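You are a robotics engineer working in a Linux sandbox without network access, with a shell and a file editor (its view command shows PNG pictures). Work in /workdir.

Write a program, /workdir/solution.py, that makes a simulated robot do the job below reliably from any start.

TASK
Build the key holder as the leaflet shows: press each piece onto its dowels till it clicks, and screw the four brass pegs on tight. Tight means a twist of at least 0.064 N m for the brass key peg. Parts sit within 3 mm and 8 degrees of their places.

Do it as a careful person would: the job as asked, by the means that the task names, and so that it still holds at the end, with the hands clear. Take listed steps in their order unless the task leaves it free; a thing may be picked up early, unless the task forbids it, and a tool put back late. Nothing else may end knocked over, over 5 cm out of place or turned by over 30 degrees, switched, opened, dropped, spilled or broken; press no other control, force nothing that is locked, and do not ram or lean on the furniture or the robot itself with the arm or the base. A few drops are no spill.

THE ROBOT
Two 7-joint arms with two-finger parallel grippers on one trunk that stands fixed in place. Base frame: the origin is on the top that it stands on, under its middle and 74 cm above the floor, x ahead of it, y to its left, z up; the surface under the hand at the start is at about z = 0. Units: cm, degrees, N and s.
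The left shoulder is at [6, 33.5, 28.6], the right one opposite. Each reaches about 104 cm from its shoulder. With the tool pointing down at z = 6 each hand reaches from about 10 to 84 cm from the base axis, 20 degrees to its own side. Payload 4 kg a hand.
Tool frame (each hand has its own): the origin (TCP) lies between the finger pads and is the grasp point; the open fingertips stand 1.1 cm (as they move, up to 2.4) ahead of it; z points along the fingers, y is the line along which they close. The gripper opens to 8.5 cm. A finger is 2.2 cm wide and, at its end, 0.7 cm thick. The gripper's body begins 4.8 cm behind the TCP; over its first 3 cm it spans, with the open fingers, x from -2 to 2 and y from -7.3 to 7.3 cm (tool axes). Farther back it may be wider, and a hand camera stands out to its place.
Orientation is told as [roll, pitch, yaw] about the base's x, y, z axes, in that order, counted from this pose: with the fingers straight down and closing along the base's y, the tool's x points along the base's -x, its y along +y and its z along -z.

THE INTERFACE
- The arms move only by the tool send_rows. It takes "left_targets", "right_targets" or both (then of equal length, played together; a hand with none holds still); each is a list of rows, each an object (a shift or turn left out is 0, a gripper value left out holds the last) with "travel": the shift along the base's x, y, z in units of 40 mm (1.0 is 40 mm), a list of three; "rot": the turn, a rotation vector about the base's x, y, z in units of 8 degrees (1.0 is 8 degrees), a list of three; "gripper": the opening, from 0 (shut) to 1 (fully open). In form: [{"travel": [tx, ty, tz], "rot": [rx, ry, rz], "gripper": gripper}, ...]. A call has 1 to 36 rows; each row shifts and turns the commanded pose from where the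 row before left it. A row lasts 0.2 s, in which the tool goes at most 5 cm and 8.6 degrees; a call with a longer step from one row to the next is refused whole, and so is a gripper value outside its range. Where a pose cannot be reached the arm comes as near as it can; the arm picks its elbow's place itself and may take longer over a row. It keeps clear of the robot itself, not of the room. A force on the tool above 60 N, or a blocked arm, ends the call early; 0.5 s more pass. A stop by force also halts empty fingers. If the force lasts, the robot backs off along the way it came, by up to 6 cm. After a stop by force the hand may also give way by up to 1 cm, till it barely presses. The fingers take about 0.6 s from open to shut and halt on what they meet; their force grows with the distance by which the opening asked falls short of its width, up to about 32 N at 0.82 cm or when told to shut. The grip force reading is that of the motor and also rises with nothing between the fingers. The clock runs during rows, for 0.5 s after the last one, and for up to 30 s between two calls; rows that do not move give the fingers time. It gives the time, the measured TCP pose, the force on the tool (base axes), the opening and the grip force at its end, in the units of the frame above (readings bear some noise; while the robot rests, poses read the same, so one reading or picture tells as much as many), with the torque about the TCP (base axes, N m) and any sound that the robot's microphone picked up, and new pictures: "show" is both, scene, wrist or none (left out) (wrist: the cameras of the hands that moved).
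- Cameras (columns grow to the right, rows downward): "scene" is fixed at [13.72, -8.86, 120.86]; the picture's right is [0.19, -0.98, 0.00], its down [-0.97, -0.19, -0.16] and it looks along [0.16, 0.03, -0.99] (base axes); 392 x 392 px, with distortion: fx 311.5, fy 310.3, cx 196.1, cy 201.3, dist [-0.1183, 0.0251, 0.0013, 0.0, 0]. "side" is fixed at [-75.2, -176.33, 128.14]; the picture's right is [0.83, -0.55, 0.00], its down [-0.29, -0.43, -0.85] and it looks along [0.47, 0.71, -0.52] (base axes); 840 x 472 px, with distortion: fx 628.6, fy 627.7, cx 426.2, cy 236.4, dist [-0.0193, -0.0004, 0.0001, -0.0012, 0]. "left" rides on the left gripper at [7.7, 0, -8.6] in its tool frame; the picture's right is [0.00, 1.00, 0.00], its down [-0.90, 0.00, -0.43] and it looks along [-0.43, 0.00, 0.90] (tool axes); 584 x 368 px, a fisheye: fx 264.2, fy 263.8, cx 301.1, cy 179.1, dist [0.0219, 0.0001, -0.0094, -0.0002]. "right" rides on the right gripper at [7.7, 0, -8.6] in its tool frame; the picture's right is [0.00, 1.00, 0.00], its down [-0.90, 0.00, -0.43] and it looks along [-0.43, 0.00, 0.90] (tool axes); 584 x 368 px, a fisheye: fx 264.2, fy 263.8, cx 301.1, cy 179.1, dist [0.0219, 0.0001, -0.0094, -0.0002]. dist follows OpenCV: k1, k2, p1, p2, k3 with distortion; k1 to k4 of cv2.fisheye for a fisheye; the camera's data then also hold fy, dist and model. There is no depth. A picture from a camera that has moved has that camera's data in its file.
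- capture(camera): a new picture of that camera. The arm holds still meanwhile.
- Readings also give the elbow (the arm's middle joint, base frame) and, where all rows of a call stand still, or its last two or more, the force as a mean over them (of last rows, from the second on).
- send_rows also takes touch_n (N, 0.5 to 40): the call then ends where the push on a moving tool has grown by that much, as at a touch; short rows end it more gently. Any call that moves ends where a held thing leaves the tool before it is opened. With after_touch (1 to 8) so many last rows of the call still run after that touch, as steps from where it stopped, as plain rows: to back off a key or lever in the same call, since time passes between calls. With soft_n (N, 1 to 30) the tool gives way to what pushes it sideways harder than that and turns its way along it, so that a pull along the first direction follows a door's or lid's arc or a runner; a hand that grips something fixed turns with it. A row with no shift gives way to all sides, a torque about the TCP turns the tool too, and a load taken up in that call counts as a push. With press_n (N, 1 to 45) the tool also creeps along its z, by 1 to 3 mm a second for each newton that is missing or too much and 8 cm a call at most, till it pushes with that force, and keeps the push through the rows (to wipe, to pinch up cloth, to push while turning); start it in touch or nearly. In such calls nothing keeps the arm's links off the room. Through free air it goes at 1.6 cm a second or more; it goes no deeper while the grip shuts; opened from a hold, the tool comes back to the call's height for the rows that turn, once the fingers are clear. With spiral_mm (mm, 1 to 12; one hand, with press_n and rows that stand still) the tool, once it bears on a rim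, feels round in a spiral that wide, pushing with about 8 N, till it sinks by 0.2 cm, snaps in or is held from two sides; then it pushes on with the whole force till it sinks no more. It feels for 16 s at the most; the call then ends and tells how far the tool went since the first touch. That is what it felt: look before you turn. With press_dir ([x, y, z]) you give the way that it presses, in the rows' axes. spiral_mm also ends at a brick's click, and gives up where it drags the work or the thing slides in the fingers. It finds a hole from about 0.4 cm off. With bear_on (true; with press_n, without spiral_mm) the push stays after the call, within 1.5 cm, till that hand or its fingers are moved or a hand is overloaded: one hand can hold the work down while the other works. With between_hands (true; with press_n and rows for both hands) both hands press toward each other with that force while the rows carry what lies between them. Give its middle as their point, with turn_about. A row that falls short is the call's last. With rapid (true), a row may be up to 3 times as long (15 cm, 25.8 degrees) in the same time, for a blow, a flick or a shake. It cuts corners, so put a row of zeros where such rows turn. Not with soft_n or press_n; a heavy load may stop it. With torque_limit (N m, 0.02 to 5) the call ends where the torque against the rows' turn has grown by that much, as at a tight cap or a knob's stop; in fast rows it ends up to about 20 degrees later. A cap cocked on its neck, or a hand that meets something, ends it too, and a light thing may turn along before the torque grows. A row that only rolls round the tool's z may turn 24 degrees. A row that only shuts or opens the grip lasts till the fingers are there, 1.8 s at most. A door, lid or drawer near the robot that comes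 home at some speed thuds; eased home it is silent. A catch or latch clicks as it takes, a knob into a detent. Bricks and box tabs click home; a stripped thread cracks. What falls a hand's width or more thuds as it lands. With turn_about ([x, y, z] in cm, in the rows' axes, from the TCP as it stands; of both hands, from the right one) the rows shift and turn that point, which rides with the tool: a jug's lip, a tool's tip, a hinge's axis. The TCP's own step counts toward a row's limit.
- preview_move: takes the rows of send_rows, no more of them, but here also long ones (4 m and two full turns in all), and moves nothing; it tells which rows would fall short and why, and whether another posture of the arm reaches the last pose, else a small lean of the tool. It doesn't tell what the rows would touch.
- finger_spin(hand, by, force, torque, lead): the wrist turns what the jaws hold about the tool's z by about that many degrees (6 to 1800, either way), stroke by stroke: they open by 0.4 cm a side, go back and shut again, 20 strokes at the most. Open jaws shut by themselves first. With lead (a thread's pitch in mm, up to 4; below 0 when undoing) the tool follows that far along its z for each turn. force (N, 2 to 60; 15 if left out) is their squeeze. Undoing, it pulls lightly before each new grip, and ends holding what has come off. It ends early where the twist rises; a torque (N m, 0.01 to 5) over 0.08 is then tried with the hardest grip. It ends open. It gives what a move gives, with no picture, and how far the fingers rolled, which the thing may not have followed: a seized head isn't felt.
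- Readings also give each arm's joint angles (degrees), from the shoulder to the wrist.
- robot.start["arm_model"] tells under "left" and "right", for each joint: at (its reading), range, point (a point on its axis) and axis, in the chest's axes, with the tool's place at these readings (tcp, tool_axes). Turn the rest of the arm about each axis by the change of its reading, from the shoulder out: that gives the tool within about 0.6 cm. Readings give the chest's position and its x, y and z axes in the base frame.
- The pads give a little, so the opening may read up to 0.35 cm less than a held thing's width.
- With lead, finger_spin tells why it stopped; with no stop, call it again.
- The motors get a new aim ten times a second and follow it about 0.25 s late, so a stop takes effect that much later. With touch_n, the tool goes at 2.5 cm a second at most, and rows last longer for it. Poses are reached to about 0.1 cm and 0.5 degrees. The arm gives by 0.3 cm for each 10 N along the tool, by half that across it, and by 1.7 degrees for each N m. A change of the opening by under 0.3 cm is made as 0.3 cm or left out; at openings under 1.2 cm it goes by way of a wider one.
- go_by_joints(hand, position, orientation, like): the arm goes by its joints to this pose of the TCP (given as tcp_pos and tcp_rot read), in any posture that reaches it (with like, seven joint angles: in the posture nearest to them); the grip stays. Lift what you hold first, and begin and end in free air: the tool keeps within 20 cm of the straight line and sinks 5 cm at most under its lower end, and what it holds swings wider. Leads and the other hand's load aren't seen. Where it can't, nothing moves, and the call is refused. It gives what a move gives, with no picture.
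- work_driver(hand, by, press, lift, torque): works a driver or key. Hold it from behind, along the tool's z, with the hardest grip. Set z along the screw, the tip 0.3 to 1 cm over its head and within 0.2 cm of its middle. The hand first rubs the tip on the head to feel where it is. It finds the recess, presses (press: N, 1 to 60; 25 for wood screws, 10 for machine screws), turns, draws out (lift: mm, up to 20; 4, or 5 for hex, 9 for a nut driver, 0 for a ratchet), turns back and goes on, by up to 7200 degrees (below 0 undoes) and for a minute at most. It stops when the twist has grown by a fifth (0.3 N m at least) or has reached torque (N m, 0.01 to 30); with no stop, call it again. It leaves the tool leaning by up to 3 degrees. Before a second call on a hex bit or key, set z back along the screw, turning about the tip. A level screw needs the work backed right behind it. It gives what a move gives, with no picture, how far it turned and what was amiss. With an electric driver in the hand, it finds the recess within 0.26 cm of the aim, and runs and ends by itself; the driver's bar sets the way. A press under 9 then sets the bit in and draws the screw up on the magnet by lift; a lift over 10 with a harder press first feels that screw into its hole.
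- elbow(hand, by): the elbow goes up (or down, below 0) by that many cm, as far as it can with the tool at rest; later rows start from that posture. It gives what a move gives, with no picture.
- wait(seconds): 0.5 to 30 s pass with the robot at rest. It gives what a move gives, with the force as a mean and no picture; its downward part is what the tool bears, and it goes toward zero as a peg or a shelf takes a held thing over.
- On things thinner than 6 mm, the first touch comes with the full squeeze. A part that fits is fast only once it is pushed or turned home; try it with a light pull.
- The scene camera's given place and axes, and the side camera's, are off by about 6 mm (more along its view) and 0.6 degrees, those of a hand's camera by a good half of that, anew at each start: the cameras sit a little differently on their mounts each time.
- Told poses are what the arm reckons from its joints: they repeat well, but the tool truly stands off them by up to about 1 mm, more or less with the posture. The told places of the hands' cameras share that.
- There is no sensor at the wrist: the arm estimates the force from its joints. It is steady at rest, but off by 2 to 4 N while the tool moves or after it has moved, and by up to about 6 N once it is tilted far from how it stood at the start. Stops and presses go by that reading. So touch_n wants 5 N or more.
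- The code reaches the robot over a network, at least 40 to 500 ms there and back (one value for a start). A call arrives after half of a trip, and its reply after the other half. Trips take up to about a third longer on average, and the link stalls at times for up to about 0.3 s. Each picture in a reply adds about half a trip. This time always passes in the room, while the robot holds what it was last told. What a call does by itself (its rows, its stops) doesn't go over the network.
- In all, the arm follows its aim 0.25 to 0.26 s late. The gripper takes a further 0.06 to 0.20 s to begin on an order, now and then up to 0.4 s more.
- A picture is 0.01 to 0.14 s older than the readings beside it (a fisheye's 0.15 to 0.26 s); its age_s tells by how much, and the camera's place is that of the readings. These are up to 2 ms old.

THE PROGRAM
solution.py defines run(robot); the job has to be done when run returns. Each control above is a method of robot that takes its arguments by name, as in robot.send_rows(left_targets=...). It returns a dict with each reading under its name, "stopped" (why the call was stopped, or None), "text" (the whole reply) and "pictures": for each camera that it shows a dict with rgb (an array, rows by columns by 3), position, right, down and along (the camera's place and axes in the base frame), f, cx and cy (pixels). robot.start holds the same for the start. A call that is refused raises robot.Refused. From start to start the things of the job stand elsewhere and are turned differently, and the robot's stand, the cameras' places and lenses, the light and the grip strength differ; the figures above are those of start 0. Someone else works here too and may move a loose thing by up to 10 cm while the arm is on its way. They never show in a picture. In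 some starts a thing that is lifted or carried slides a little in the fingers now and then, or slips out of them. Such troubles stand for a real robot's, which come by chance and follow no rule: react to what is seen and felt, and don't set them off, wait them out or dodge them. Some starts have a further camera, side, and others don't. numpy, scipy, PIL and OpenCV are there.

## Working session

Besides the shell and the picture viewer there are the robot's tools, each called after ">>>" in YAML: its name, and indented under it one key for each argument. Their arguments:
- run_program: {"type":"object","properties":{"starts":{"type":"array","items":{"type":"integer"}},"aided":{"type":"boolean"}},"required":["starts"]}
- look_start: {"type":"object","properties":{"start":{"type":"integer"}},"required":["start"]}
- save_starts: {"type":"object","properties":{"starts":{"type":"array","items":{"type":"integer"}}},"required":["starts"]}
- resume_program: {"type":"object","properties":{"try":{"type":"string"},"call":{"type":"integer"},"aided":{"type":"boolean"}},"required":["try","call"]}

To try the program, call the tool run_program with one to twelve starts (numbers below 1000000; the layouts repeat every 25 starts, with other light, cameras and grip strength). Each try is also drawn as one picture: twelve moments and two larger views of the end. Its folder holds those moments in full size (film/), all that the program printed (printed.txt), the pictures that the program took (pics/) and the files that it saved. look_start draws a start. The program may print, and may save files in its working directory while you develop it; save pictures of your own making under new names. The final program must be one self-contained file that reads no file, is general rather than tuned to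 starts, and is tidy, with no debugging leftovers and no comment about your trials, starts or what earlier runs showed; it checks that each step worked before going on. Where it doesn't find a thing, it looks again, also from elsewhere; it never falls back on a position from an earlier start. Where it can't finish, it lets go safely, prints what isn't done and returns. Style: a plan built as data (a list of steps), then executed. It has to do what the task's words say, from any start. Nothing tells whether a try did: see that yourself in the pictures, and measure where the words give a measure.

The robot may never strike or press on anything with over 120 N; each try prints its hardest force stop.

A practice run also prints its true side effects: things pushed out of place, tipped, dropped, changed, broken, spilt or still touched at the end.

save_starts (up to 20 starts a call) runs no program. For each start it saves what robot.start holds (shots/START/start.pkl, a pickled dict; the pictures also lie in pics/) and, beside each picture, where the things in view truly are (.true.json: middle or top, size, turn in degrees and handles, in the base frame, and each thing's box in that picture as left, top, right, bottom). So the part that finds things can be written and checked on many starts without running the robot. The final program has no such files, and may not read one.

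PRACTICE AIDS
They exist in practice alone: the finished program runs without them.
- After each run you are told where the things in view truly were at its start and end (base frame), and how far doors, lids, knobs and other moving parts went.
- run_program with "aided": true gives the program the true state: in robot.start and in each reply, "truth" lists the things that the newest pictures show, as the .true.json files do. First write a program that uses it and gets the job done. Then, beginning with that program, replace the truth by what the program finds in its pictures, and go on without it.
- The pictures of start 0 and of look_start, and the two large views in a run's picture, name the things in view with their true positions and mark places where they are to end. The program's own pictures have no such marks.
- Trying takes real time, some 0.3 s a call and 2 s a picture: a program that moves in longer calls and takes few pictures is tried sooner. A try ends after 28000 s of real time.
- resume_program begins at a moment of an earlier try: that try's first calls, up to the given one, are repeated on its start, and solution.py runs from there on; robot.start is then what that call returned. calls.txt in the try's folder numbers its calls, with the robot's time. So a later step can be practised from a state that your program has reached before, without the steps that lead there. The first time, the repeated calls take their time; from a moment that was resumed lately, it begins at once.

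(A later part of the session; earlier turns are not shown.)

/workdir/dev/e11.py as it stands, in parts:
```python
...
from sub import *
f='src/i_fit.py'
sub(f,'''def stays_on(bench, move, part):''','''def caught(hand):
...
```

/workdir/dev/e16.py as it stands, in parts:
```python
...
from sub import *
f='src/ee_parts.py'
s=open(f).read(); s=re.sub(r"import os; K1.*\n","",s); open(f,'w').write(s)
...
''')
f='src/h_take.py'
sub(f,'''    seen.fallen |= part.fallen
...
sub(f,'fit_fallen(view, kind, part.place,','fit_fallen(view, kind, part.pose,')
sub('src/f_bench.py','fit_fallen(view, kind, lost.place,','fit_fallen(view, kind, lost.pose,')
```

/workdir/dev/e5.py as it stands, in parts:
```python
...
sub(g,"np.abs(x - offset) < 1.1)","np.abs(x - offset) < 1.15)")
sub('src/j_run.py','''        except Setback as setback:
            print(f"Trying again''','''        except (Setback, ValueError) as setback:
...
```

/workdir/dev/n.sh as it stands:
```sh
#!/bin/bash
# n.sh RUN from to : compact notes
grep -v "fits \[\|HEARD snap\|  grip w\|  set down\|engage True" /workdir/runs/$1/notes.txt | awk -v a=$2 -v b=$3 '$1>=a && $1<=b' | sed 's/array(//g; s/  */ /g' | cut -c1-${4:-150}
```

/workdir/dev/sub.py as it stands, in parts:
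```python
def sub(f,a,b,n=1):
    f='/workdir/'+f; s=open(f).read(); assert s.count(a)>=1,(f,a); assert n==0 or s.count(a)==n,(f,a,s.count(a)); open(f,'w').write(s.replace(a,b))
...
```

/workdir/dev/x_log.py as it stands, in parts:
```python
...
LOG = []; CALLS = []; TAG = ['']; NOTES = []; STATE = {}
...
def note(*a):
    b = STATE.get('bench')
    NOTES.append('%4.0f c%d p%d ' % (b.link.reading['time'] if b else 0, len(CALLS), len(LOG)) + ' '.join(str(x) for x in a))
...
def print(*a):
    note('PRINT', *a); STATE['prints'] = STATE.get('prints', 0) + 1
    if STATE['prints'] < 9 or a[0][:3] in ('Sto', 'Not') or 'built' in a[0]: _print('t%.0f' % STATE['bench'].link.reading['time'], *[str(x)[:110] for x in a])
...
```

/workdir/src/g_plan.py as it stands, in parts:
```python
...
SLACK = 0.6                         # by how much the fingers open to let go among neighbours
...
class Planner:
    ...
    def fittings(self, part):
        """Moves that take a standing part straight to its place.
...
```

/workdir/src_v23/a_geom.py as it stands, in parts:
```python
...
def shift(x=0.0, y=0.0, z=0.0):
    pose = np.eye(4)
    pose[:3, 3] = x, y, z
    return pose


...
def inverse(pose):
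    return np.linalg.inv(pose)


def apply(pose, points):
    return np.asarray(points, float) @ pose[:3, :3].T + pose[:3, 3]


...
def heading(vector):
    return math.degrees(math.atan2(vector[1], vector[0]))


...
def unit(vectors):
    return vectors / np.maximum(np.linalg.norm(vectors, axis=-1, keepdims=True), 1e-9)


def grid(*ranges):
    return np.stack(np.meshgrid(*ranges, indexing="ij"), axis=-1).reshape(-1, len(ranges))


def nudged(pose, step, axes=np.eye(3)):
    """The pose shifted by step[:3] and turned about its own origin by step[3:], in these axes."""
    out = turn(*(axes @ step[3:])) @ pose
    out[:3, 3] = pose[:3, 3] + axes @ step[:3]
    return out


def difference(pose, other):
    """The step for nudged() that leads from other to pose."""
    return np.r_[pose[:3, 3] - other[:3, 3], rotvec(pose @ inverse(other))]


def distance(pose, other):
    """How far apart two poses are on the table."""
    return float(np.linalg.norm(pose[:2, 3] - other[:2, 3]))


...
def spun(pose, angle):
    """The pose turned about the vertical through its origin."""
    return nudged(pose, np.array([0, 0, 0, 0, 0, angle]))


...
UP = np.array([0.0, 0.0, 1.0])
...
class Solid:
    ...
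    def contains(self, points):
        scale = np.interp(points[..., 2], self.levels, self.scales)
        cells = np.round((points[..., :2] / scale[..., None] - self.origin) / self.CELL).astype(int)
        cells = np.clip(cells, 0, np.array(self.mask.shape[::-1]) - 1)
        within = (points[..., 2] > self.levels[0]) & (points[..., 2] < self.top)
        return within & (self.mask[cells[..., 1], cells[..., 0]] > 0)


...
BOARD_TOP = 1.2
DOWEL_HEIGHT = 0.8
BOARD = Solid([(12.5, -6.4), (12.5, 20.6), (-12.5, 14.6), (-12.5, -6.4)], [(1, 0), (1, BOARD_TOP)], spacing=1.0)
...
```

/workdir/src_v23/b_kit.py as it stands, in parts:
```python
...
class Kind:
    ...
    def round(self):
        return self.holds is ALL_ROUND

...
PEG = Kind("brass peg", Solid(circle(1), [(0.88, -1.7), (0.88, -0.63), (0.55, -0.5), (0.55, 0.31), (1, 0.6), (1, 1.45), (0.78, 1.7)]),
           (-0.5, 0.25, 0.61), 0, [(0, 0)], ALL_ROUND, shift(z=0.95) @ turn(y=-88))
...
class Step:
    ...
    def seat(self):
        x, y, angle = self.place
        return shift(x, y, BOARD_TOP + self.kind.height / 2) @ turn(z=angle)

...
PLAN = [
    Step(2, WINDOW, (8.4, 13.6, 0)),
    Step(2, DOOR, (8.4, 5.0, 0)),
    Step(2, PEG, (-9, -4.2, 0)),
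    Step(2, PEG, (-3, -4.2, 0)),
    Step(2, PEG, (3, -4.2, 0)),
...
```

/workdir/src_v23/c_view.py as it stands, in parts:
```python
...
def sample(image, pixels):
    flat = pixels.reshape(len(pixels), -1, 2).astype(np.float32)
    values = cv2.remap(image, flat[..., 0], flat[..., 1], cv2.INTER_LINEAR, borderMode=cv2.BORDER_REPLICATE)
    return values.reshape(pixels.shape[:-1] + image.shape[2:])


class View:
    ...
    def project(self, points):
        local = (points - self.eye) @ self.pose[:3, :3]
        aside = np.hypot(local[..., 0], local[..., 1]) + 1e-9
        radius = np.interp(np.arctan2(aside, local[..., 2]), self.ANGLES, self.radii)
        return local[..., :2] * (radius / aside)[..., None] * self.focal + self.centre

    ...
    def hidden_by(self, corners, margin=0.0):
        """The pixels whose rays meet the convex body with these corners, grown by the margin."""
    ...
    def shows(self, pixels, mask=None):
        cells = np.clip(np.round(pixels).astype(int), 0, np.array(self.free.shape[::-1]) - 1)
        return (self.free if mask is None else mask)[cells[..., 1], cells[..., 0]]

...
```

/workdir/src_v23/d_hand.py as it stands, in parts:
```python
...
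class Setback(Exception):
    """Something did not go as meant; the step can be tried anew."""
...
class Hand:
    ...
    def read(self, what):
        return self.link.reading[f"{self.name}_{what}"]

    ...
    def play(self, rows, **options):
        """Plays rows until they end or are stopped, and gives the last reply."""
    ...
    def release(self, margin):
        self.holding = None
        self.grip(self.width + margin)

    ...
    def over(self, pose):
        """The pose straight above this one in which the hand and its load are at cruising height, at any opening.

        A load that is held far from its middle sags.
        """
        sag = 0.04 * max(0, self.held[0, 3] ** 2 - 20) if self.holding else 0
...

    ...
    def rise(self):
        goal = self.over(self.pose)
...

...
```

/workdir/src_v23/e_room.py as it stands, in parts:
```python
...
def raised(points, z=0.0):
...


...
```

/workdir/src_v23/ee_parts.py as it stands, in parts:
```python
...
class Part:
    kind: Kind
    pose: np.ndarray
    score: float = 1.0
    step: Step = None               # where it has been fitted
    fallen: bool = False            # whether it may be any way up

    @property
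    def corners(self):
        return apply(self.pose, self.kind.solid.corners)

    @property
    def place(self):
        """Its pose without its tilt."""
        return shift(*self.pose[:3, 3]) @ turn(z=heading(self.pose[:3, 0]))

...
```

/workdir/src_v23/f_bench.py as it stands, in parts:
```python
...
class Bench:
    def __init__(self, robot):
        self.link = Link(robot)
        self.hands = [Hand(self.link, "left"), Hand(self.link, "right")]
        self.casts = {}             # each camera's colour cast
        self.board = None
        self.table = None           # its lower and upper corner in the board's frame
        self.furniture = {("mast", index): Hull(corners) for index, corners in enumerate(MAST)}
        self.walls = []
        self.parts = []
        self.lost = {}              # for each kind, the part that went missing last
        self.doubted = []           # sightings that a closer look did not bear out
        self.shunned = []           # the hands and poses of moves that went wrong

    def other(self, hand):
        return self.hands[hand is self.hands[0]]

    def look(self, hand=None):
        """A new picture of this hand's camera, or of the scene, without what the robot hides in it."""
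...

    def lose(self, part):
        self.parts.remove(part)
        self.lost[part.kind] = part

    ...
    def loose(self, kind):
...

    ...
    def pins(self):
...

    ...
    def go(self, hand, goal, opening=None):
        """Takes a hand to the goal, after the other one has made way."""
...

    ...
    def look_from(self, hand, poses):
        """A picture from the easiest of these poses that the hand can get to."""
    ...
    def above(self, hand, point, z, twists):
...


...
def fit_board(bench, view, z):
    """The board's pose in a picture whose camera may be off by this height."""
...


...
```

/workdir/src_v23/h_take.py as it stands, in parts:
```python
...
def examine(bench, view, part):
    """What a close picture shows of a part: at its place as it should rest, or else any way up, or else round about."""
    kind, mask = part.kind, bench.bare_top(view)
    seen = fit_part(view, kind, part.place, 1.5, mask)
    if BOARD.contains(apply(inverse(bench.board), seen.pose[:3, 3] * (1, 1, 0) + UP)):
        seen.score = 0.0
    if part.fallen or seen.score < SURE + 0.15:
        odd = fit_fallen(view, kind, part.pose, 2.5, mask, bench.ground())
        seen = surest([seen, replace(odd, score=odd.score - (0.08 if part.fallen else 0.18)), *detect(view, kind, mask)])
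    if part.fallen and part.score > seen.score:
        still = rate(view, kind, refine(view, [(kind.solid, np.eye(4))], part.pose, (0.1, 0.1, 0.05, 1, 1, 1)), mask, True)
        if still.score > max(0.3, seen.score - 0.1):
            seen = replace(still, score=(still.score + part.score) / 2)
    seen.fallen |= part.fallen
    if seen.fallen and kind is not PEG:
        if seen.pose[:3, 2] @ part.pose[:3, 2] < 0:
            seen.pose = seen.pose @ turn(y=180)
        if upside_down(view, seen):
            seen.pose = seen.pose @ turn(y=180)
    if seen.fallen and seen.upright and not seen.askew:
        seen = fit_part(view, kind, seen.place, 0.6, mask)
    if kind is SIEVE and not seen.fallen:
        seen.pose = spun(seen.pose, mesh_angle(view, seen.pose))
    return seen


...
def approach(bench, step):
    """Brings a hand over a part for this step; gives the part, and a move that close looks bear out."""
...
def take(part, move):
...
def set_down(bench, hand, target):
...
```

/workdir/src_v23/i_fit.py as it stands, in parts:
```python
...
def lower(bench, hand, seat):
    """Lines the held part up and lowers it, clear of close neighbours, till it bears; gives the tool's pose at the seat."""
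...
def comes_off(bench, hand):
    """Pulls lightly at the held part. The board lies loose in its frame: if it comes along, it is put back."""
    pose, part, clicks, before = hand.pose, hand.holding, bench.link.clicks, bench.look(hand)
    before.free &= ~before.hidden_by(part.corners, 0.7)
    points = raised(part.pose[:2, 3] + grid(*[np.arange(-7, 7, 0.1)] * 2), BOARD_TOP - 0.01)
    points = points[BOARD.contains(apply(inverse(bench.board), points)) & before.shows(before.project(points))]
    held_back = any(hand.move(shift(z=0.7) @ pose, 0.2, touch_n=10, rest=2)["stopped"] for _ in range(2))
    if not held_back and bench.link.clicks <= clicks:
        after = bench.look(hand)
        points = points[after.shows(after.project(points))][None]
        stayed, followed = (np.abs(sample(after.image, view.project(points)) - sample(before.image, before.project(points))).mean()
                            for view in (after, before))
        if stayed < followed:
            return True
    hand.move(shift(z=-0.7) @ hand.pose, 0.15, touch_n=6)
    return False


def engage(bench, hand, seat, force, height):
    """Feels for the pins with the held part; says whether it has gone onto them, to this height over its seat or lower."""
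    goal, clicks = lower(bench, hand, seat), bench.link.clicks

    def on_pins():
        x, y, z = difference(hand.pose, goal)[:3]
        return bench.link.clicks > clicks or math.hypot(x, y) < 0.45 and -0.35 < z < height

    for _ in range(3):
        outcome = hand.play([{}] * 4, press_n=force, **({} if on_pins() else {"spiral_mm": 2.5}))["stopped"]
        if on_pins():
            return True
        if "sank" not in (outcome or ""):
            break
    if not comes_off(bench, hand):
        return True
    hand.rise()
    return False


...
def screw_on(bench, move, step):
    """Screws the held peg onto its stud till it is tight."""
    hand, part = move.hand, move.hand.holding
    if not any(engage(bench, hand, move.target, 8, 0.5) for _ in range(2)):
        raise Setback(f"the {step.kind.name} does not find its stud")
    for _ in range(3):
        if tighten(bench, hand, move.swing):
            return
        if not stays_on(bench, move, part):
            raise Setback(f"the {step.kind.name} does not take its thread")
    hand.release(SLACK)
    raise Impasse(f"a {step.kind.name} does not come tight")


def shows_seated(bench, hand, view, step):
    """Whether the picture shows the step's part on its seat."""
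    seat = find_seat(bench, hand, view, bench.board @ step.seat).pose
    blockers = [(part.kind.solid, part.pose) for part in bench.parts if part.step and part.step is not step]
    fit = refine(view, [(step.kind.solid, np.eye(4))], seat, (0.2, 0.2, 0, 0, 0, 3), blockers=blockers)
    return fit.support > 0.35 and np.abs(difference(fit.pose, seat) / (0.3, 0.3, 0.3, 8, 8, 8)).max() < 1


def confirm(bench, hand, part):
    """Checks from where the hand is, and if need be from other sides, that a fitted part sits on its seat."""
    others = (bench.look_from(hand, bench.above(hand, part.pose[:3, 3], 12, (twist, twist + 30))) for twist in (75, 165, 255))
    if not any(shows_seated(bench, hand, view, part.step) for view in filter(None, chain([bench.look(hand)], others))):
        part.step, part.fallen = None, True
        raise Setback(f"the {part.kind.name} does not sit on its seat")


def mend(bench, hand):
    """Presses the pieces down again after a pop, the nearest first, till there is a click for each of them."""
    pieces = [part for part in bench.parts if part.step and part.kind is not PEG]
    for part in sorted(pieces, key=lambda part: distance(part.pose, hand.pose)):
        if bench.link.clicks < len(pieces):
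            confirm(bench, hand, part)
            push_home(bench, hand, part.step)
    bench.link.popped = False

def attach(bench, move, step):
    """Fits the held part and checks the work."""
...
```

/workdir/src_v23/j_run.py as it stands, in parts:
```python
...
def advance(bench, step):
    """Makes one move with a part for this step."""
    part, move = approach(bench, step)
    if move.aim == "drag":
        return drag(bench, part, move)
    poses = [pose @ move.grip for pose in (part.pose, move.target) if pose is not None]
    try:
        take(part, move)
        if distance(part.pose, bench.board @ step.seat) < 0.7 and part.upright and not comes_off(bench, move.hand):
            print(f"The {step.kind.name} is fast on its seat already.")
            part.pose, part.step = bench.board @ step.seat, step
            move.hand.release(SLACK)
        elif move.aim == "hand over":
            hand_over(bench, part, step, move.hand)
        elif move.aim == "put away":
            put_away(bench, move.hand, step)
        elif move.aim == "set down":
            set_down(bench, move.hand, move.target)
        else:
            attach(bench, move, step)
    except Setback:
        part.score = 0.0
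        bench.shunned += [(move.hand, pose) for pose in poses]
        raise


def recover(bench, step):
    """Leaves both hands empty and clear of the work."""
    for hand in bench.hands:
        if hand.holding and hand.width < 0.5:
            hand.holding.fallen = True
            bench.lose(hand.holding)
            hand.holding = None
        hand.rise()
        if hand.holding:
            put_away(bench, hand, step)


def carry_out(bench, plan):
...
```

```bash
cd /workdir; cat > /tmp/p.py <<'EOF'
import sys; sys.path.insert(0,'dev')
from sub import sub
sub('src/ee_parts.py','''    fallen: bool = False            # whether it may be any way up
''','''    fallen: bool = False            # whether it may be any way up
    stuck: bool = False             # whether it was let go because it did not come off the board
''')
sub('src/f_bench.py','''        self.shunned = []           # the hands and poses of moves that went wrong
''','''        self.shunned = []           # the hands and poses of moves that went wrong
        self.fittings = {}          # for each step, the last move that was to fit its part
        self.shaken = False         # whether such a move was broken off
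''')
sub('src/f_bench.py','''    def lose(self, part):
''','''    def over_board(self, pose):
        return BOARD.contains(apply(inverse(self.board), pose[:3, 3] * (1, 1, 0) + UP))

    def lose(self, part):
''')
sub('src/h_take.py','''    if BOARD.contains(apply(inverse(bench.board), seen.pose[:3, 3] * (1, 1, 0) + UP)):
''','''    if bench.over_board(seen.pose):
''')
sub('src/i_fit.py','''    """Pulls lightly at the held part. The board lies loose in its frame: if it comes along, it is put back."""
    pose, part, clicks, before = hand.pose, hand.holding, bench.link.clicks, bench.look(hand)
    before.free &= ~before.hidden_by(part.corners, 0.7)
    points = raised(part.pose[:2, 3] + grid(*[np.arange(-7, 7, 0.1)] * 2), BOARD_TOP - 0.01)
''','''    """Pulls lightly at a held part that may be on pins. The board lies loose in its frame: if it comes along, it is put back."""
    pose, part, clicks = hand.pose, hand.holding, bench.link.clicks
    if not bench.over_board(pose) or part.corners[:, 2].min() > BOARD_TOP + DOWEL_HEIGHT + 1.5:
        return True
    before = bench.look(hand)
    before.free &= ~before.hidden_by(part.corners, 0.7)
    points = raised(pose[:2, 3] + grid(*[np.arange(-7, 7, 0.1)] * 2), BOARD_TOP - 0.01)
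''')
sub('src/i_fit.py','''        points = points[after.shows(after.project(points))][None]
        stayed, followed = (np.abs(sample(after.image, view.project(points)) - sample(before.image, before.project(points))).mean()
                            for view in (after, before))
        if stayed < followed:
            return True
''','''        points = points[after.shows(after.project(points))][None]
        changes = (np.abs(sample(after.image, view.project(points)) - sample(before.image, before.project(points))).mean()
                   for view in (after, before))
        if not points.size or next(changes) < next(changes):
            return True
''')
sub('src/i_fit.py','''    goal, clicks = lower(bench, hand, seat), bench.link.clicks

''','''    if not comes_off(bench, hand):
        return True
    goal, clicks = lower(bench, hand, seat), bench.link.clicks

''')
sub('src/i_fit.py','''    hand, part = move.hand, move.hand.holding
    (screw_on if step.kind is PEG else press_on)(bench, move, step)
    part.pose, part.step = bench.board @ step.seat, step
    confirm(bench, hand, part)
    if bench.link.popped:
        mend(bench, hand)
''','''    hand, part = move.hand, move.hand.holding
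    bench.fittings[step], bench.shaken = move, True
    (screw_on if step.kind is PEG else press_on)(bench, move, step)
    part.pose, part.step = bench.board @ step.seat, step
    confirm(bench, hand, part)
    bench.shaken = False
    if bench.link.popped:
        mend(bench, hand)


def return_to(bench, part, step, board=None):
    """Brings back the hand that put a part on this step's pins, and gives the move to take it there again."""
    move = bench.fittings[step]
    part.pose = (move.hand.board if board is None else board) @ inverse(bench.board) @ move.target
    bench.go(move.hand, move.hand.over(part.pose @ move.grip), move.width + SLACK)
    return replace(move, opening=move.width + SLACK)


def right_board(bench):
    """Looks whether the board has come to lie on a batten. If so, it is slid back into its frame by the part fitted last."""
    bench.shaken = False
    part = max((part for part in bench.parts if part.step), key=lambda part: PLAN.index(part.step), default=None)
    hand = part and bench.fittings[part.step].hand
    view = part and bench.look_from(hand, bench.above(hand, apply(bench.board, (0, 6, 0)), 15, range(90, 271, 30)))
    fit = view and max((fit_board(bench, view, z) for z in (0, 0.6, 1.2)), key=lambda fit: fit.support)
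    if fit and fit.support > 0.5 and apply(fit.pose, raised(BOARD.outline))[:, 2].max() > 0.7:
        handle = replace(part, fallen=True)
        take(handle, return_to(bench, handle, part.step, fit.pose))
        back = difference(hand.board @ inverse(fit.pose) @ handle.pose, handle.pose) * (1, 1, 0, 0, 0, 1)
        back[:2] += 0.3 * unit(fit.pose[:2, 2])
        hand.move(nudged(handle.pose, back) @ inverse(hand.held), 0.1, 0.5, touch_n=10)
        hand.release(SLACK)
        hand.rise()
        bench.shaken = True
        raise Setback("the board lay on a batten")
''')
sub('src/j_run.py','''    part, move = approach(bench, step)
    if move.aim == "drag":
''','''    part = next((part for part in bench.loose(step.kind) if part.stuck and distance(part.pose, bench.board @ step.seat) < 1), None)
    if part and step in bench.fittings:
        part.stuck, move = False, return_to(bench, part, step)
    else:
        part, move = approach(bench, step)
    if move.aim == "drag":
''')
sub('src/j_run.py','''        if distance(part.pose, bench.board @ step.seat) < 0.7 and part.upright and not comes_off(bench, move.hand):
            print(f"The {step.kind.name} is fast on its seat already.")
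            part.pose, part.step = bench.board @ step.seat, step
            move.hand.release(SLACK)
        elif move.aim == "hand over":
''','''        if move.aim == "fit":
            attach(bench, move, step)
        elif not comes_off(bench, move.hand):
            raise Setback(f"the {step.kind.name} sticks to the board")
        elif move.aim == "hand over":
''')
sub('src/j_run.py','''        elif move.aim == "set down":
            set_down(bench, move.hand, move.target)
        else:
            attach(bench, move, step)
''','''        else:
            set_down(bench, move.hand, move.target)
''')
sub('src/j_run.py','''            hand.holding = None
        hand.rise()
''','''            hand.holding = None
        if hand.holding and not comes_off(bench, hand):
            hand.holding.fallen = hand.holding.stuck = True
            hand.release(SLACK)
        hand.rise()
''')
sub('src/j_run.py','''            recover(bench, step)
            advance(bench, step)
''','''            recover(bench, step)
            if bench.shaken:
                right_board(bench)
            advance(bench, step)
''')
EOF
python /tmp/p.py; dev/build.sh src/[a-y]*.py; cat src/j_run.py | sed -n 1,80p
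```

```text
2391 /workdir/solution.py


# ---------------------------------------------------------------------------------------------
# Carrying out the plan
# ---------------------------------------------------------------------------------------------

ATTEMPTS = 30


def advance(bench, step):
    """Makes one move with a part for this step."""
    part = next((part for part in bench.loose(step.kind) if part.stuck and distance(part.pose, bench.board @ step.seat) < 1), None)
    if part and step in bench.fittings:
        part.stuck, move = False, return_to(bench, part, step)
    else:
        part, move = approach(bench, step)
    if move.aim == "drag":
        return drag(bench, part, move)
    poses = [pose @ move.grip for pose in (part.pose, move.target) if pose is not None]
    try:
        take(part, move)
        if move.aim == "fit":
            attach(bench, move, step)
        elif not comes_off(bench, move.hand):
            raise Setback(f"the {step.kind.name} sticks to the board")
        elif move.aim == "hand over":
            hand_over(bench, part, step, move.hand)
        elif move.aim == "put away":
            put_away(bench, move.hand, step)
        else:
            set_down(bench, move.hand, move.target)
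    except Setback:
        part.score = 0.0
        bench.shunned += [(move.hand, pose) for pose in poses]
        raise


def recover(bench, step):
    """Leaves both hands empty and clear of the work."""
    for hand in bench.hands:
        if hand.holding and hand.width < 0.5:
            hand.holding.fallen = True
            bench.lose(hand.holding)
            hand.holding = None
        if hand.holding and not comes_off(bench, hand):
            hand.holding.fallen = hand.holding.stuck = True
            hand.release(SLACK)
        hand.rise()
        if hand.holding:
            put_away(bench, hand, step)


def carry_out(bench, plan):
    """Works through the steps in their order; one that has come undone is taken up again."""
    attempts = dict.fromkeys(plan, 0)
    while step := next((step for step in plan if step in bench.pending()), None):
        if attempts[step] == ATTEMPTS:
            raise Impasse(f"the {step.kind.name} could not be fitted")
        if attempts[step] == 0:
            bench.shunned.clear()
        attempts[step] += 1
        try:
            recover(bench, step)
            if bench.shaken:
                right_board(bench)
            advance(bench, step)
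        except (Setback, ValueError) as setback:
            print(f"Trying again, as {setback}.")


def stand_clear(bench, step):
    """Sets down what is still held, and takes both hands away from the work."""
    for _ in range(3):
        with suppress(Setback):
            recover(bench, step)
            for hand in bench.hands:
                bench.make_way(hand, apply(bench.board, raised(BOARD.outline)))
            return
```

```bash
cd /workdir; cat > /tmp/p.py <<'EOF'
import sys; sys.path.insert(0,'dev')
from sub import sub
s=open('src/i_fit.py').read()
s=s[:s.index('def return_to')]+'''def return_to(bench, part, step, board):
    """Brings back the hand that put a part on this step's pins, and gives the move to take it again from a board in this pose."""
    move = bench.fittings[step]
    part.pose = board @ inverse(bench.board) @ move.target
    bench.go(move.hand, move.hand.over(part.pose @ move.grip), move.width + SLACK)
    return replace(move, opening=move.width + SLACK)


def right_board(bench, step):
    """Looks whether the board has come to lie on a batten. If so, it is slid back into its frame by this step's part."""
    hand, part = bench.fittings[step].hand, Part(step.kind, step.seat, fallen=True)
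    for _ in range(3):
        view = bench.look_from(hand, bench.above(hand, apply(bench.board, (0, 6, 0)), 15, range(90, 271, 30)))
        fit = view and max((fit_board(bench, view, z) for z in (0, 0.6, 1.2)), key=lambda fit: fit.support)
        if not fit or fit.support < 0.5 or apply(fit.pose, raised(BOARD.outline))[:, 2].max() < 0.7:
            return
        print("The board lies on a batten.")
        take(part, return_to(bench, part, step, fit.pose))
        back = difference(hand.board @ inverse(fit.pose) @ hand.pose, hand.pose) * (1, 1, 0, 0, 0, 1)
        back[:2] += 0.3 * unit(fit.pose[:2, 2])
        hand.move(nudged(hand.pose, back), 0.1, 0.5, touch_n=10)
        hand.release(SLACK)
        hand.rise()
'''
open('src/i_fit.py','w').write(s)
sub('src/j_run.py','''return_to(bench, part, step)
''','''return_to(bench, part, step, bench.board)
''')
sub('src/j_run.py','''            if bench.shaken:
                right_board(bench)
''','''            if bench.shaken and step is not plan[0]:
                bench.shaken = False
                right_board(bench, plan[plan.index(step) - 1])
''')
EOF
python /tmp/p.py
cat > dev/e_board.py <<'EOF'


import random
RND = random.Random()
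def _truth(b):
    b.look(); T = LOG[-1][2].get('truth') or []
    return [(t['name'][-6:], t['centre'], t.get('tilt')) for t in T if t['name'].split()[-1] in ('window', 'door')]
_attach = attach
def attach(bench, move, step):
    _attach(bench, move, step)
    if step is not PLAN[-1] and RND.random() < P_BOARD:
        hand, part = move.hand, Part(step.kind, step.seat, fallen=True)
        take(part, return_to(bench, part, step, hand.board))
        way = RND.uniform(0, 360); d = RND.uniform(0.4, 1.1); lift = RND.uniform(1.8, 3.0)
        out = step.seat[:2, 3] - (0, 6)
        if np.linalg.norm(out) > 4: way = heading(out) + RND.uniform(-50, 50)
        p = hand.pose; v = bench.board[:3, :3] @ np.r_[d * math.cos(math.radians(way)), d * math.sin(math.radians(way)), 0]
        hand.move(shift(z=lift) @ p, 0.5); hand.move(spun(shift(*v) @ shift(z=lift) @ p, RND.uniform(-2, 2)), 0.5, touch_n=10)
        hand.move(shift(z=-lift) @ hand.pose, 0.2, touch_n=6)
        hand.release(SLACK); hand.rise()
        note('TEST displaced by', step.kind.name, round(way), '%.1f' % d, _truth(bench))
        bench.shaken = True
_right = right_board
def right_board(bench, step):
    TAG[0] = 'right_board'
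    try: _right(bench, step)
    finally: TAG[0] = ''; note('TEST righted', _truth(bench))
_fit_board = fit_board
def fit_board(bench, view, z):
    f = _fit_board(bench, view, z)
    if TAG[0] == 'right_board': note('   board %.2f' % f.support, apply(f.pose, raised(BOARD.outline))[:, 2], difference(f.pose, bench.board)[[0, 1, 5]])
    return f
_engage2 = engage
DONE = set()
def engage(bench, hand, seat, force, height):
    r = _engage2(bench, hand, seat, force, height)
    key = tuple(np.round(seat[:2, 3]))
    if r and key not in DONE and RND.random() < P_STUCK:
        DONE.add(key); part = hand.holding
        if part.kind is PEG: hand.move(spun(hand.pose, -RND.choice((3, 10, 28))))
        else: hand.play([{}] * 6, press_n=20)
        if RND.random() < 0.5:
            note('TEST let go on pins', part.kind.name); hand.release(SLACK); part.fallen = True; bench.lose(part)
        else: note('TEST setback on pins', part.kind.name)
        raise Setback('TEST')
    return r
P_BOARD, P_STUCK = 0.5, 0.35
EOF
dev/build.sh src/[a-y]*.py dev/x_log.py dev/e_board.py
```

```text
2539 /workdir/solution.py
```

>>> run_program:
  starts: [3019,4,11,17]
  aided: true

```text
start 3019: the program ran to its end; ended at 4358 s after 2164 calls; force stops 1, the hardest at 60 N; side effects: none; picture: runs/049_start3019/film.png
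truly, at the start (base frame, cm): miniature ledge middle [29.5, 21.9, 1.6], turned -7.0 degrees; miniature roof middle [35.5, -19.0, 2.0], turned -14.0 degrees; miniature shelf middle [22.1, 32.9, 0.7], turned 115.0 degrees; miniature stove middle [36.0, 45.7, 1.1], turned -103.0 degrees; miniature pot middle [29.4, 30.4, 1.0], turned -56.0 degrees; miniature mortar middle [54.9, 53.0, 1.1], turned 1.0 degrees; miniature pestle middle [48.7, 28.8, 0.9], turned -54.0 degrees; miniature door middle [26.6, 53.1, 0.8], turned 115.0 degrees; miniature window middle [32.5, -47.3, 0.8], turned -105.0 degrees; miniature water jar middle [39.5, -44.7, 1.0], turned -46.0 degrees; miniature cheese middle [18.6, -33.8, 0.9], turned -76.0 degrees; miniature sieve middle [51.9, -30.1, 0.8], turned -83.0 degrees; brass key peg middle [29.0, -53.0, 1.0], turned -176.0 degrees; brass key peg middle [41.5, -30.4, 1.0], turned 177.0 degrees; brass key peg middle [30.2, -37.1, 1.0], turned -85.0 degrees; brass key peg middle [28.9, -30.1, 1.0], turned -41.0 degrees
truly, at the end (base frame, cm): miniature ledge middle [25.5, 0.9, 2.8], turned -90.0 degrees; miniature roof middle [42.3, 0.9, 3.2], turned 90.0 degrees; miniature shelf middle [35.7, 7.9, 2.5], turned 90.0 degrees; miniature stove middle [28.2, 8.7, 2.3], turned -90.0 degrees; miniature pot middle [31.5, 8.7, 2.2], turned -89.0 degrees; miniature mortar middle [28.5, 0.7, 2.3], turned -90.0 degrees; miniature pestle middle [33.7, 0.7, 2.1], turned -90.0 degrees; miniature door middle [30.4, -7.5, 2.0], turned 90.0 degrees; miniature window middle [39.0, -7.5, 2.0], turned 90.0 degrees; miniature water jar middle [41.2, 25.2, 1.0], turned -18.0 degrees; miniature cheese middle [18.6, -33.8, 0.9], turned -76.0 degrees; miniature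 sieve middle [39.3, -0.5, 2.0], turned -91.0 degrees; brass key peg middle [21.2, -8.1, 2.9], turned -116.0 degrees; brass key peg middle [21.3, 3.9, 2.9], turned -121.0 degrees; brass key peg middle [21.3, -2.1, 2.9], turned -137.0 degrees; brass key peg middle [21.3, 9.9, 2.9], turned -142.0 degrees
t39 Looking from elsewhere: the left hand finds no free way.
t179 Trying again, as TEST.
t278 Trying again, as the door does not sit in the fingers as it was taken.
t288 Trying again, as the door slipped out of the fingers.
t368 The board lies on a batten.
t386 The board lies on a batten.
t516 Trying again, as TEST.
t560 Trying again, as the brass peg sticks to the board.
t4355 Stopping, as the water jar could not be fitted.
t4358 Not done: water jar (page 4), cheese (page 4).
clicks 9
CHECK ['shelf [ 1.   -0.26  0.  ] 0', 'water jar [ 3.8  19.44 -1.2 ] 72', 'cheese [-18.21 -44.56  -1.2 ] 0']

start 4: the program ran to its end; ended at 2180 s after 1158 calls; force stops 0; side effects: none; picture: runs/049_start4/film.png
truly, at the start (base frame, cm): miniature ledge middle [37.0, 25.0, 1.6], turned -17.0 degrees; miniature roof middle [35.5, -14.0, 2.0], turned -14.0 degrees; miniature shelf middle [21.5, 35.7, 0.7], turned -12.0 degrees; miniature stove middle [21.3, 48.9, 1.1], turned 8.0 degrees; miniature pot middle [43.7, 36.9, 1.0], turned -140.0 degrees; miniature mortar middle [57.9, 33.4, 1.1], turned -161.0 degrees; miniature pestle middle [57.1, 40.8, 0.9], turned -92.0 degrees; miniature door middle [36.4, 45.6, 0.8], turned 149.0 degrees; miniature window middle [23.5, -34.4, 0.8], turned -47.0 degrees; miniature water jar middle [19.9, -26.0, 1.0], turned -30.0 degrees; miniature cheese middle [46.5, -39.7, 0.9], turned 118.0 degrees; miniature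 sieve middle [40.9, -37.6, 0.8], turned 2.0 degrees; brass key peg middle [21.6, -47.4, 1.0], turned -39.0 degrees; brass key peg middle [33.8, -44.0, 1.0], turned -127.0 degrees; brass key peg middle [27.5, -24.6, 1.0], turned -90.0 degrees; brass key peg middle [51.0, -44.1, 1.0], turned 1.0 degrees
truly, at the end (base frame, cm): miniature ledge middle [25.5, 6.0, 2.8], turned -90.0 degrees; miniature roof middle [42.3, 6.0, 3.2], turned 90.0 degrees; miniature shelf middle [34.8, 13.2, 2.5], turned 90.0 degrees; miniature stove middle [28.3, 13.8, 2.3], turned -90.0 degrees; miniature pot middle [31.6, 13.8, 2.2], turned -91.0 degrees; miniature mortar middle [28.5, 5.8, 2.3], turned -90.0 degrees; miniature pestle middle [33.7, 5.8, 2.1], turned -90.0 degrees; miniature door middle [30.5, -2.4, 2.0], turned 90.0 degrees; miniature window middle [39.1, -2.4, 2.0], turned 91.0 degrees; miniature water jar middle [37.5, 10.8, 2.2], turned -90.0 degrees; miniature cheese middle [36.9, 15.8, 2.1], turned 132.0 degrees; miniature sieve middle [39.3, 4.6, 2.0], turned 89.0 degrees; brass key peg middle [21.3, 3.0, 2.9], turned -137.0 degrees; brass key peg middle [21.4, 9.0, 2.9], turned -118.0 degrees; brass key peg middle [21.4, 15.0, 2.9], turned -102.0 degrees; brass key peg middle [21.3, -3.0, 2.9], turned -105.0 degrees
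t38 Looking from elsewhere: the left hand finds no free way.
t220 The board lies on a batten.
t666 The board lies on a batten.
t903 The board lies on a batten.
t1016 Trying again, as TEST.
t1168 The board lies on a batten.
t1184 The board lies on a batten.
t1201 The board lies on a batten.
t2180 The key holder is built.
clicks 12
CHECK all good

start 11: the program ran to its end; ended at 3261 s after 1756 calls; force stops 0; side effects: none; picture: runs/049_start11/film.png
truly, at the start (base frame, cm): miniature ledge middle [35.7, 25.3, 1.6], turned -2.0 degrees; miniature roof middle [35.5, -19.0, 2.0], turned -14.0 degrees; miniature shelf middle [24.9, 55.7, 0.7], turned -142.0 degrees; miniature stove middle [53.3, 28.2, 1.1], turned 62.0 degrees; miniature pot middle [22.3, 34.0, 1.0], turned -96.0 degrees; miniature mortar middle [15.8, 30.1, 1.1], turned -124.0 degrees; miniature pestle middle [48.8, 37.3, 0.9], turned -84.0 degrees; miniature door middle [43.1, 49.3, 0.8], turned -65.0 degrees; miniature window middle [37.2, -55.7, 0.8], turned -158.0 degrees; miniature water jar middle [16.6, -26.5, 1.0], turned -8.0 degrees; miniature cheese middle [40.4, -34.5, 0.9], turned 20.0 degrees; miniature sieve middle [16.0, -45.3, 0.8], turned -180.0 degrees; brass key peg middle [48.3, -37.2, 1.0], turned 21.0 degrees; brass key peg middle [43.0, -44.9, 1.0], turned 142.0 degrees; brass key peg middle [37.8, -44.9, 1.0], turned -77.0 degrees; brass key peg middle [32.4, -36.0, 1.0], turned 159.0 degrees
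truly, at the end (base frame, cm): miniature ledge middle [25.6, 0.9, 2.8], turned -90.0 degrees; miniature roof middle [42.4, 0.9, 3.2], turned 90.0 degrees; miniature shelf middle [34.8, 8.1, 2.5], turned 90.0 degrees; miniature stove middle [28.3, 8.7, 2.3], turned -90.0 degrees; miniature pot middle [31.6, 8.7, 2.2], turned -90.0 degrees; miniature mortar middle [28.6, 0.7, 2.3], turned -90.0 degrees; miniature pestle middle [33.8, 0.7, 2.1], turned -90.0 degrees; miniature door middle [30.6, -7.5, 2.0], turned -90.0 degrees; miniature window middle [39.2, -7.5, 2.0], turned -90.0 degrees; miniature water jar middle [37.5, 5.7, 2.2], turned -90.0 degrees; miniature cheese middle [36.9, 10.7, 2.1], turned 24.0 degrees; miniature sieve middle [39.4, -0.5, 2.0], turned -178.0 degrees; brass key peg middle [21.4, 3.9, 2.9], turned -155.0 degrees; brass key peg middle [21.4, -8.1, 2.9], turned -134.0 degrees; brass key peg middle [21.4, -2.1, 2.9], turned -161.0 degrees; brass key peg middle [21.4, 9.9, 2.9], turned -104.0 degrees
t239 Trying again, as TEST.
t283 Trying again, as the window sticks to the board.
t430 The board lies on a batten.
t520 Trying again, as TEST.
t687 The board lies on a batten.
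t832 Trying again, as TEST.
t992 The board lies on a batten.
t1012 The board lies on a batten.
t3261 The key holder is built.
clicks 12
CHECK all good

start 17: the program ran to its end; ended at 1707 s after 745 calls; force stops 0; side effects: none; picture: runs/049_start17/film.png
truly, at the start (base frame, cm): miniature ledge middle [39.5, 21.5, 1.6], turned -15.0 degrees; miniature roof middle [35.5, -19.0, 2.0], turned -14.0 degrees; miniature shelf middle [38.3, 32.7, 0.7], turned -96.0 degrees; miniature stove middle [29.7, 44.5, 1.1], turned 6.0 degrees; miniature pot middle [20.6, 30.2, 1.0], turned -5.0 degrees; miniature mortar middle [20.8, 49.9, 1.1], turned -179.0 degrees; miniature pestle middle [40.6, 46.6, 0.9], turned 168.0 degrees; miniature door middle [28.3, 32.4, 0.8], turned -169.0 degrees; miniature window middle [49.1, -37.1, 0.8], turned 40.0 degrees; miniature water jar middle [42.6, -39.8, 1.0], turned -169.0 degrees; miniature cheese middle [23.7, -45.8, 0.9], turned -109.0 degrees; miniature sieve middle [12.9, -46.5, 0.8], turned 155.0 degrees; brass key peg middle [37.5, -33.9, 1.0], turned 178.0 degrees; brass key peg middle [13.1, -22.4, 1.0], turned -59.0 degrees; brass key peg middle [64.5, -28.9, 1.0], turned 72.0 degrees; brass key peg middle [28.5, -32.9, 1.0], turned 89.0 degrees
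truly, at the end (base frame, cm): miniature ledge middle [39.5, 21.5, 1.6], turned -15.0 degrees; miniature roof middle [35.4, -21.3, 0.7], turned -1.0 degrees; miniature shelf middle [38.3, 32.7, 0.7], turned -96.0 degrees; miniature stove middle [29.7, 44.5, 1.1], turned 6.0 degrees; miniature pot middle [20.6, 30.2, 1.0], turned -5.0 degrees; miniature mortar middle [20.8, 49.9, 1.1], turned -179.0 degrees; miniature pestle middle [40.6, 46.6, 0.9], turned 168.0 degrees; miniature door middle [50.0, -34.7, 3.7], turned -55.0 degrees; miniature window middle [57.0, -29.8, 3.4], turned 125.0 degrees; miniature water jar middle [44.2, -44.8, 1.0], turned -151.0 degrees; miniature cheese middle [23.7, -45.8, 0.9], turned -109.0 degrees; miniature sieve middle [12.9, -46.5, 0.8], turned 155.0 degrees; brass key peg middle [37.2, -37.7, 1.0], turned 91.0 degrees; brass key peg middle [13.1, -22.4, 1.0], turned -59.0 degrees; brass key peg middle [67.9, -29.4, 1.0], turned -172.0 degrees; brass key peg middle [28.5, -32.9, 1.0], turned 89.0 degrees
t169 Trying again, as TEST.
t196 Trying again, as the window sticks to the board.
t334 Trying again, as TEST.
t370 Trying again, as the door sticks to the board.
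t390 Trying again, as the fingers met something by the door.
t398 The door is not where it was.
t406 The door is not where it was.
t424 The door is not where it was.
t1702 Stopping, as the door could not be fitted.
t1707 Not done: door (page 2), brass peg (page 2), brass peg (page 2), brass peg (page 2), brass peg (page 2), sieve
clicks 2
CHECK ['window [ 17.96 -22.34   1.4 ] 35', 'door [ 19.56 -27.28   1.7 ] 35', 'brass peg [ -8.23 -32.43  -1.9 ] 0', 'brass peg [ -8.2  -26.43  -1.9 ] 0']
```

```bash
cd /workdir; dev/n.sh 049_start17 150 520 190
```

```text
 151 c73 p20 line_up held [-0.05 -0.07 0. 0. 0. 0.21] miss [ 0.13 0.08 1.18 -0.03 0.44 -0.24]
 161 c83 p20 lower h0.69 F [0.4, 0.6, 0.7]
 166 c84 p20 press {'press_n': 14, 'spiral_mm': 2.5} went [-0.17 -0.07 0.74] 0.20 F [-0.6, 0.6, 1.3] ): SANK
 168 c85 p20 press {'press_n': 20} went [0.02 0.01 0.07] 0.00 F [-4.4, -2.2, 19.9] 
 168 c85 p20 TEST let go on pins window
 169 c86 p20 PRINT Trying again, as TEST.
 171 c87 p20 search window
 174 c90 p21 found 0.94 [38.93 -7.53 1.83] 2
 181 c93 p22 holes False
 181 c93 p22 sight window ('0.91', [-0.04, 0.1 , 0.06]), 'FALLEN tilt 2')
 181 c93 p22 take window set down right at [38.89 -7.43 1.89] r42 t219 l2 w4.20 -> [ 49.33 -30.12 0.8 ] t184 c0.0
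 196 c101 p24 comes_off False
 196 c101 p24 PRINT Trying again, as the window sticks to the board.
 201 c106 p26 comes_off False
 207 c110 p26 take window fit right at [39.04 -7.46 2. ] r42 t128 l0 w4.20 -> [39.04 -7.46 2. ] t128 c-1.8
 219 c119 p28 comes_off False
 220 c120 p28 press {'press_n': 20} went [0.02 0. 0.07] -0.00 F [-4.3, -3.1, 20.0] 
 230 c125 p28 caught True
 233 c127 p28 push_home window
 241 c132 p28 press {'press_n': 32} went [ 0.01 -0.01 0.02] -0.00 F [-5.1, -5.1, 31.8] 
 249 c137 p28 press {'press_n': 44} went [0.02 0. 0.02] -0.10 F [-7.5, -7.2, 44.7] 
 257 c142 p28 press {'press_n': 44} went [0.01 0. 0.03] -0.00 F [-7.8, -6.3, 42.7] 
 258 c143 p28 take window fit right at [39.18 -7.45 2. ] r42 t127 l0 w4.20 -> [39.04 -7.46 2. ] t128 c-1.8
 270 c152 p30 comes_off False
 272 c155 p31 seated True 0.91/1.00 [ 0. -0.01 -0. 0. 0. 0.19]
 277 c158 p32 sight door ('0.86', [-0.08, -0.13, -0. ]), '')
 277 c158 p32 take door set down left at [28.3 32.53 0.8 ] r22 t103 l22 w4.20 -> [49.69 41.88 0.8 ] t150 c2.2
 284 c161 p32 comes_off True
 298 c170 p33 sight door ('0.79', [ 0.15, -0.08, 0. ]), '')
 298 c170 p33 take door fit left at [49.84 41.81 0.8 ] r45 t150 l0 w4.20 -> [30.44 -7.42 2. ] t239 c-1.8
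 304 c173 p33 comes_off True
 317 c180 p34 line_up held [0.01 0.09 0. 0. 0. 0.35] miss [ 0.08 0.01 1.21 0.59 0.05 -0.32]
 329 c190 p34 lower h0.10 F [0.5, -0.9, 2.3]
 330 c191 p34 press {'press_n': 14} went [-0.04 0.01 0.11] 0.00 F [-2.8, 2.3, 14.4] 
 332 c192 p34 press {'press_n': 20} went [0.01 0.01 0.01] 0.00 F [-3.5, 3.4, 18.2] 
 332 c192 p34 TEST let go on pins door
 334 c193 p34 PRINT Trying again, as TEST.
 344 c199 p35 board 0.78 [-0.01 0.14 0.18 0.06] [ 0.05 -0. -0.11]
 344 c199 p35 board 0.78 [-0.01 0.14 0.18 0.06] [ 0.05 -0. -0.11]
 344 c199 p35 board 0.37 [1.25 1.18 1.06 1.11] [ 0.9 -0.43 0.02]
 344 c200 p36 TEST righted [('e door', [30.6, -7.4, 2.0], 0), ('window', [39.2, -7.4, 2.0], 0)]
 344 c200 p36 search door
 347 c203 p37 found 0.97 [30.42 -7.47 1.8 ] 1
 355 c206 p38 holes False
 355 c206 p38 sight door ('0.91', [-0. , 0.04, 0.13]), 'FALLEN tilt 0')
 355 c206 p38 take door set down right at [30.42 -7.44 1.93] r35 t226 l0 w4.20 -> [ 49.33 -30.12 0.8 ] t184 c-0.0
 370 c214 p40 comes_off False
 370 c214 p40 PRINT Trying again, as the door sticks to the board.
 373 c218 p42 comes_off True
 384 c227 p43 holes False
 384 c227 p43 sight door ('0.65', [-0.14, -1.77, 1.56]), 'FALLEN tilt 86')
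 384 c227 p43 take door hand over right at [ 49.19 -31.89 2.36] r46 t154 l0 w1.84 c2.1
 390 c229 p43 PRINT Trying again, as the fingers met something by the door.
 398 c233 p44 holes False
 398 c233 p44 PRINT The door is not where it was.
 398 c233 p44 sight door ('0.62', [ 2.85, 1.53, -0.1 ]), 'FALLEN tilt 93')
 406 c236 p45 holes True
 406 c236 p45 PRINT The door is not where it was.
 406 c236 p45 sight door None
 406 c236 p45 search door
 411 c239 p46 found 0.73 [ 49.02 -31.42 2.33] 84
 424 c242 p47 holes False
 424 c242 p47 PRINT The door is not where it was.
 424 c242 p47 sight door ('0.61', [ 2.77, 1.16, -0.33]), 'FALLEN tilt 90')
 424 c242 p47 take door hand over right at [ 51.79 -30.26 2. ] r43 t333 l0 w1.62 c3.2
 429 c244 p47 PRINT Trying again, as the fingers met something by the door.
 437 c248 p48 holes False
 437 c248 p48 PRINT The door is not where it was.
 437 c248 p48 sight door ('0.60', [-2.79, -1.54, 0.23]), 'FALLEN tilt 89')
 446 c251 p49 holes False
 446 c251 p49 sight door ('0.51', [0.93, 0.43, 2.36]), 'FALLEN tilt 93')
 460 c255 p50 holes False
 460 c255 p50 sight door ('0.59', [ 1.65, -1.17, -2.14]), 'FALLEN tilt 85')
 469 c258 p51 holes False
 469 c258 p51 PRINT The door is not where it was.
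 469 c258 p51 sight door ('0.65', [-3.26, 0.84, -0.26]), 'FALLEN tilt 81')
 479 c261 p52 holes False
 479 c261 p52 PRINT The door is not where it was.
 479 c261 p52 sight door ('0.71', [3.03, 1.35, 0.13]), 'FALLEN tilt 86')
 489 c264 p53 holes False
 489 c264 p53 PRINT The door is not where it was.
 489 c264 p53 sight door ('0.73', [-2.87, -1.6 , -0.03]), 'FALLEN tilt 85')
 489 c264 p53 take door hand over right at [ 48.48 -31.95 2.29] r46 t155 l7 w1.60 c5.4
 496 c266 p53 PRINT Trying again, as the fingers met something by the door.
 504 c270 p54 holes False
 504 c270 p54 PRINT The door is not where it was.
 504 c270 p54 sight door ('0.62', [ 3.12, 1.6 , -0.2 ]), 'FALLEN tilt 90')
 513 c273 p55 holes False
 513 c273 p55 PRINT The door is not where it was.
 513 c273 p55 sight door ('0.64', [-3.06, -1.73, 0.09]), 'FALLEN tilt 90')
```

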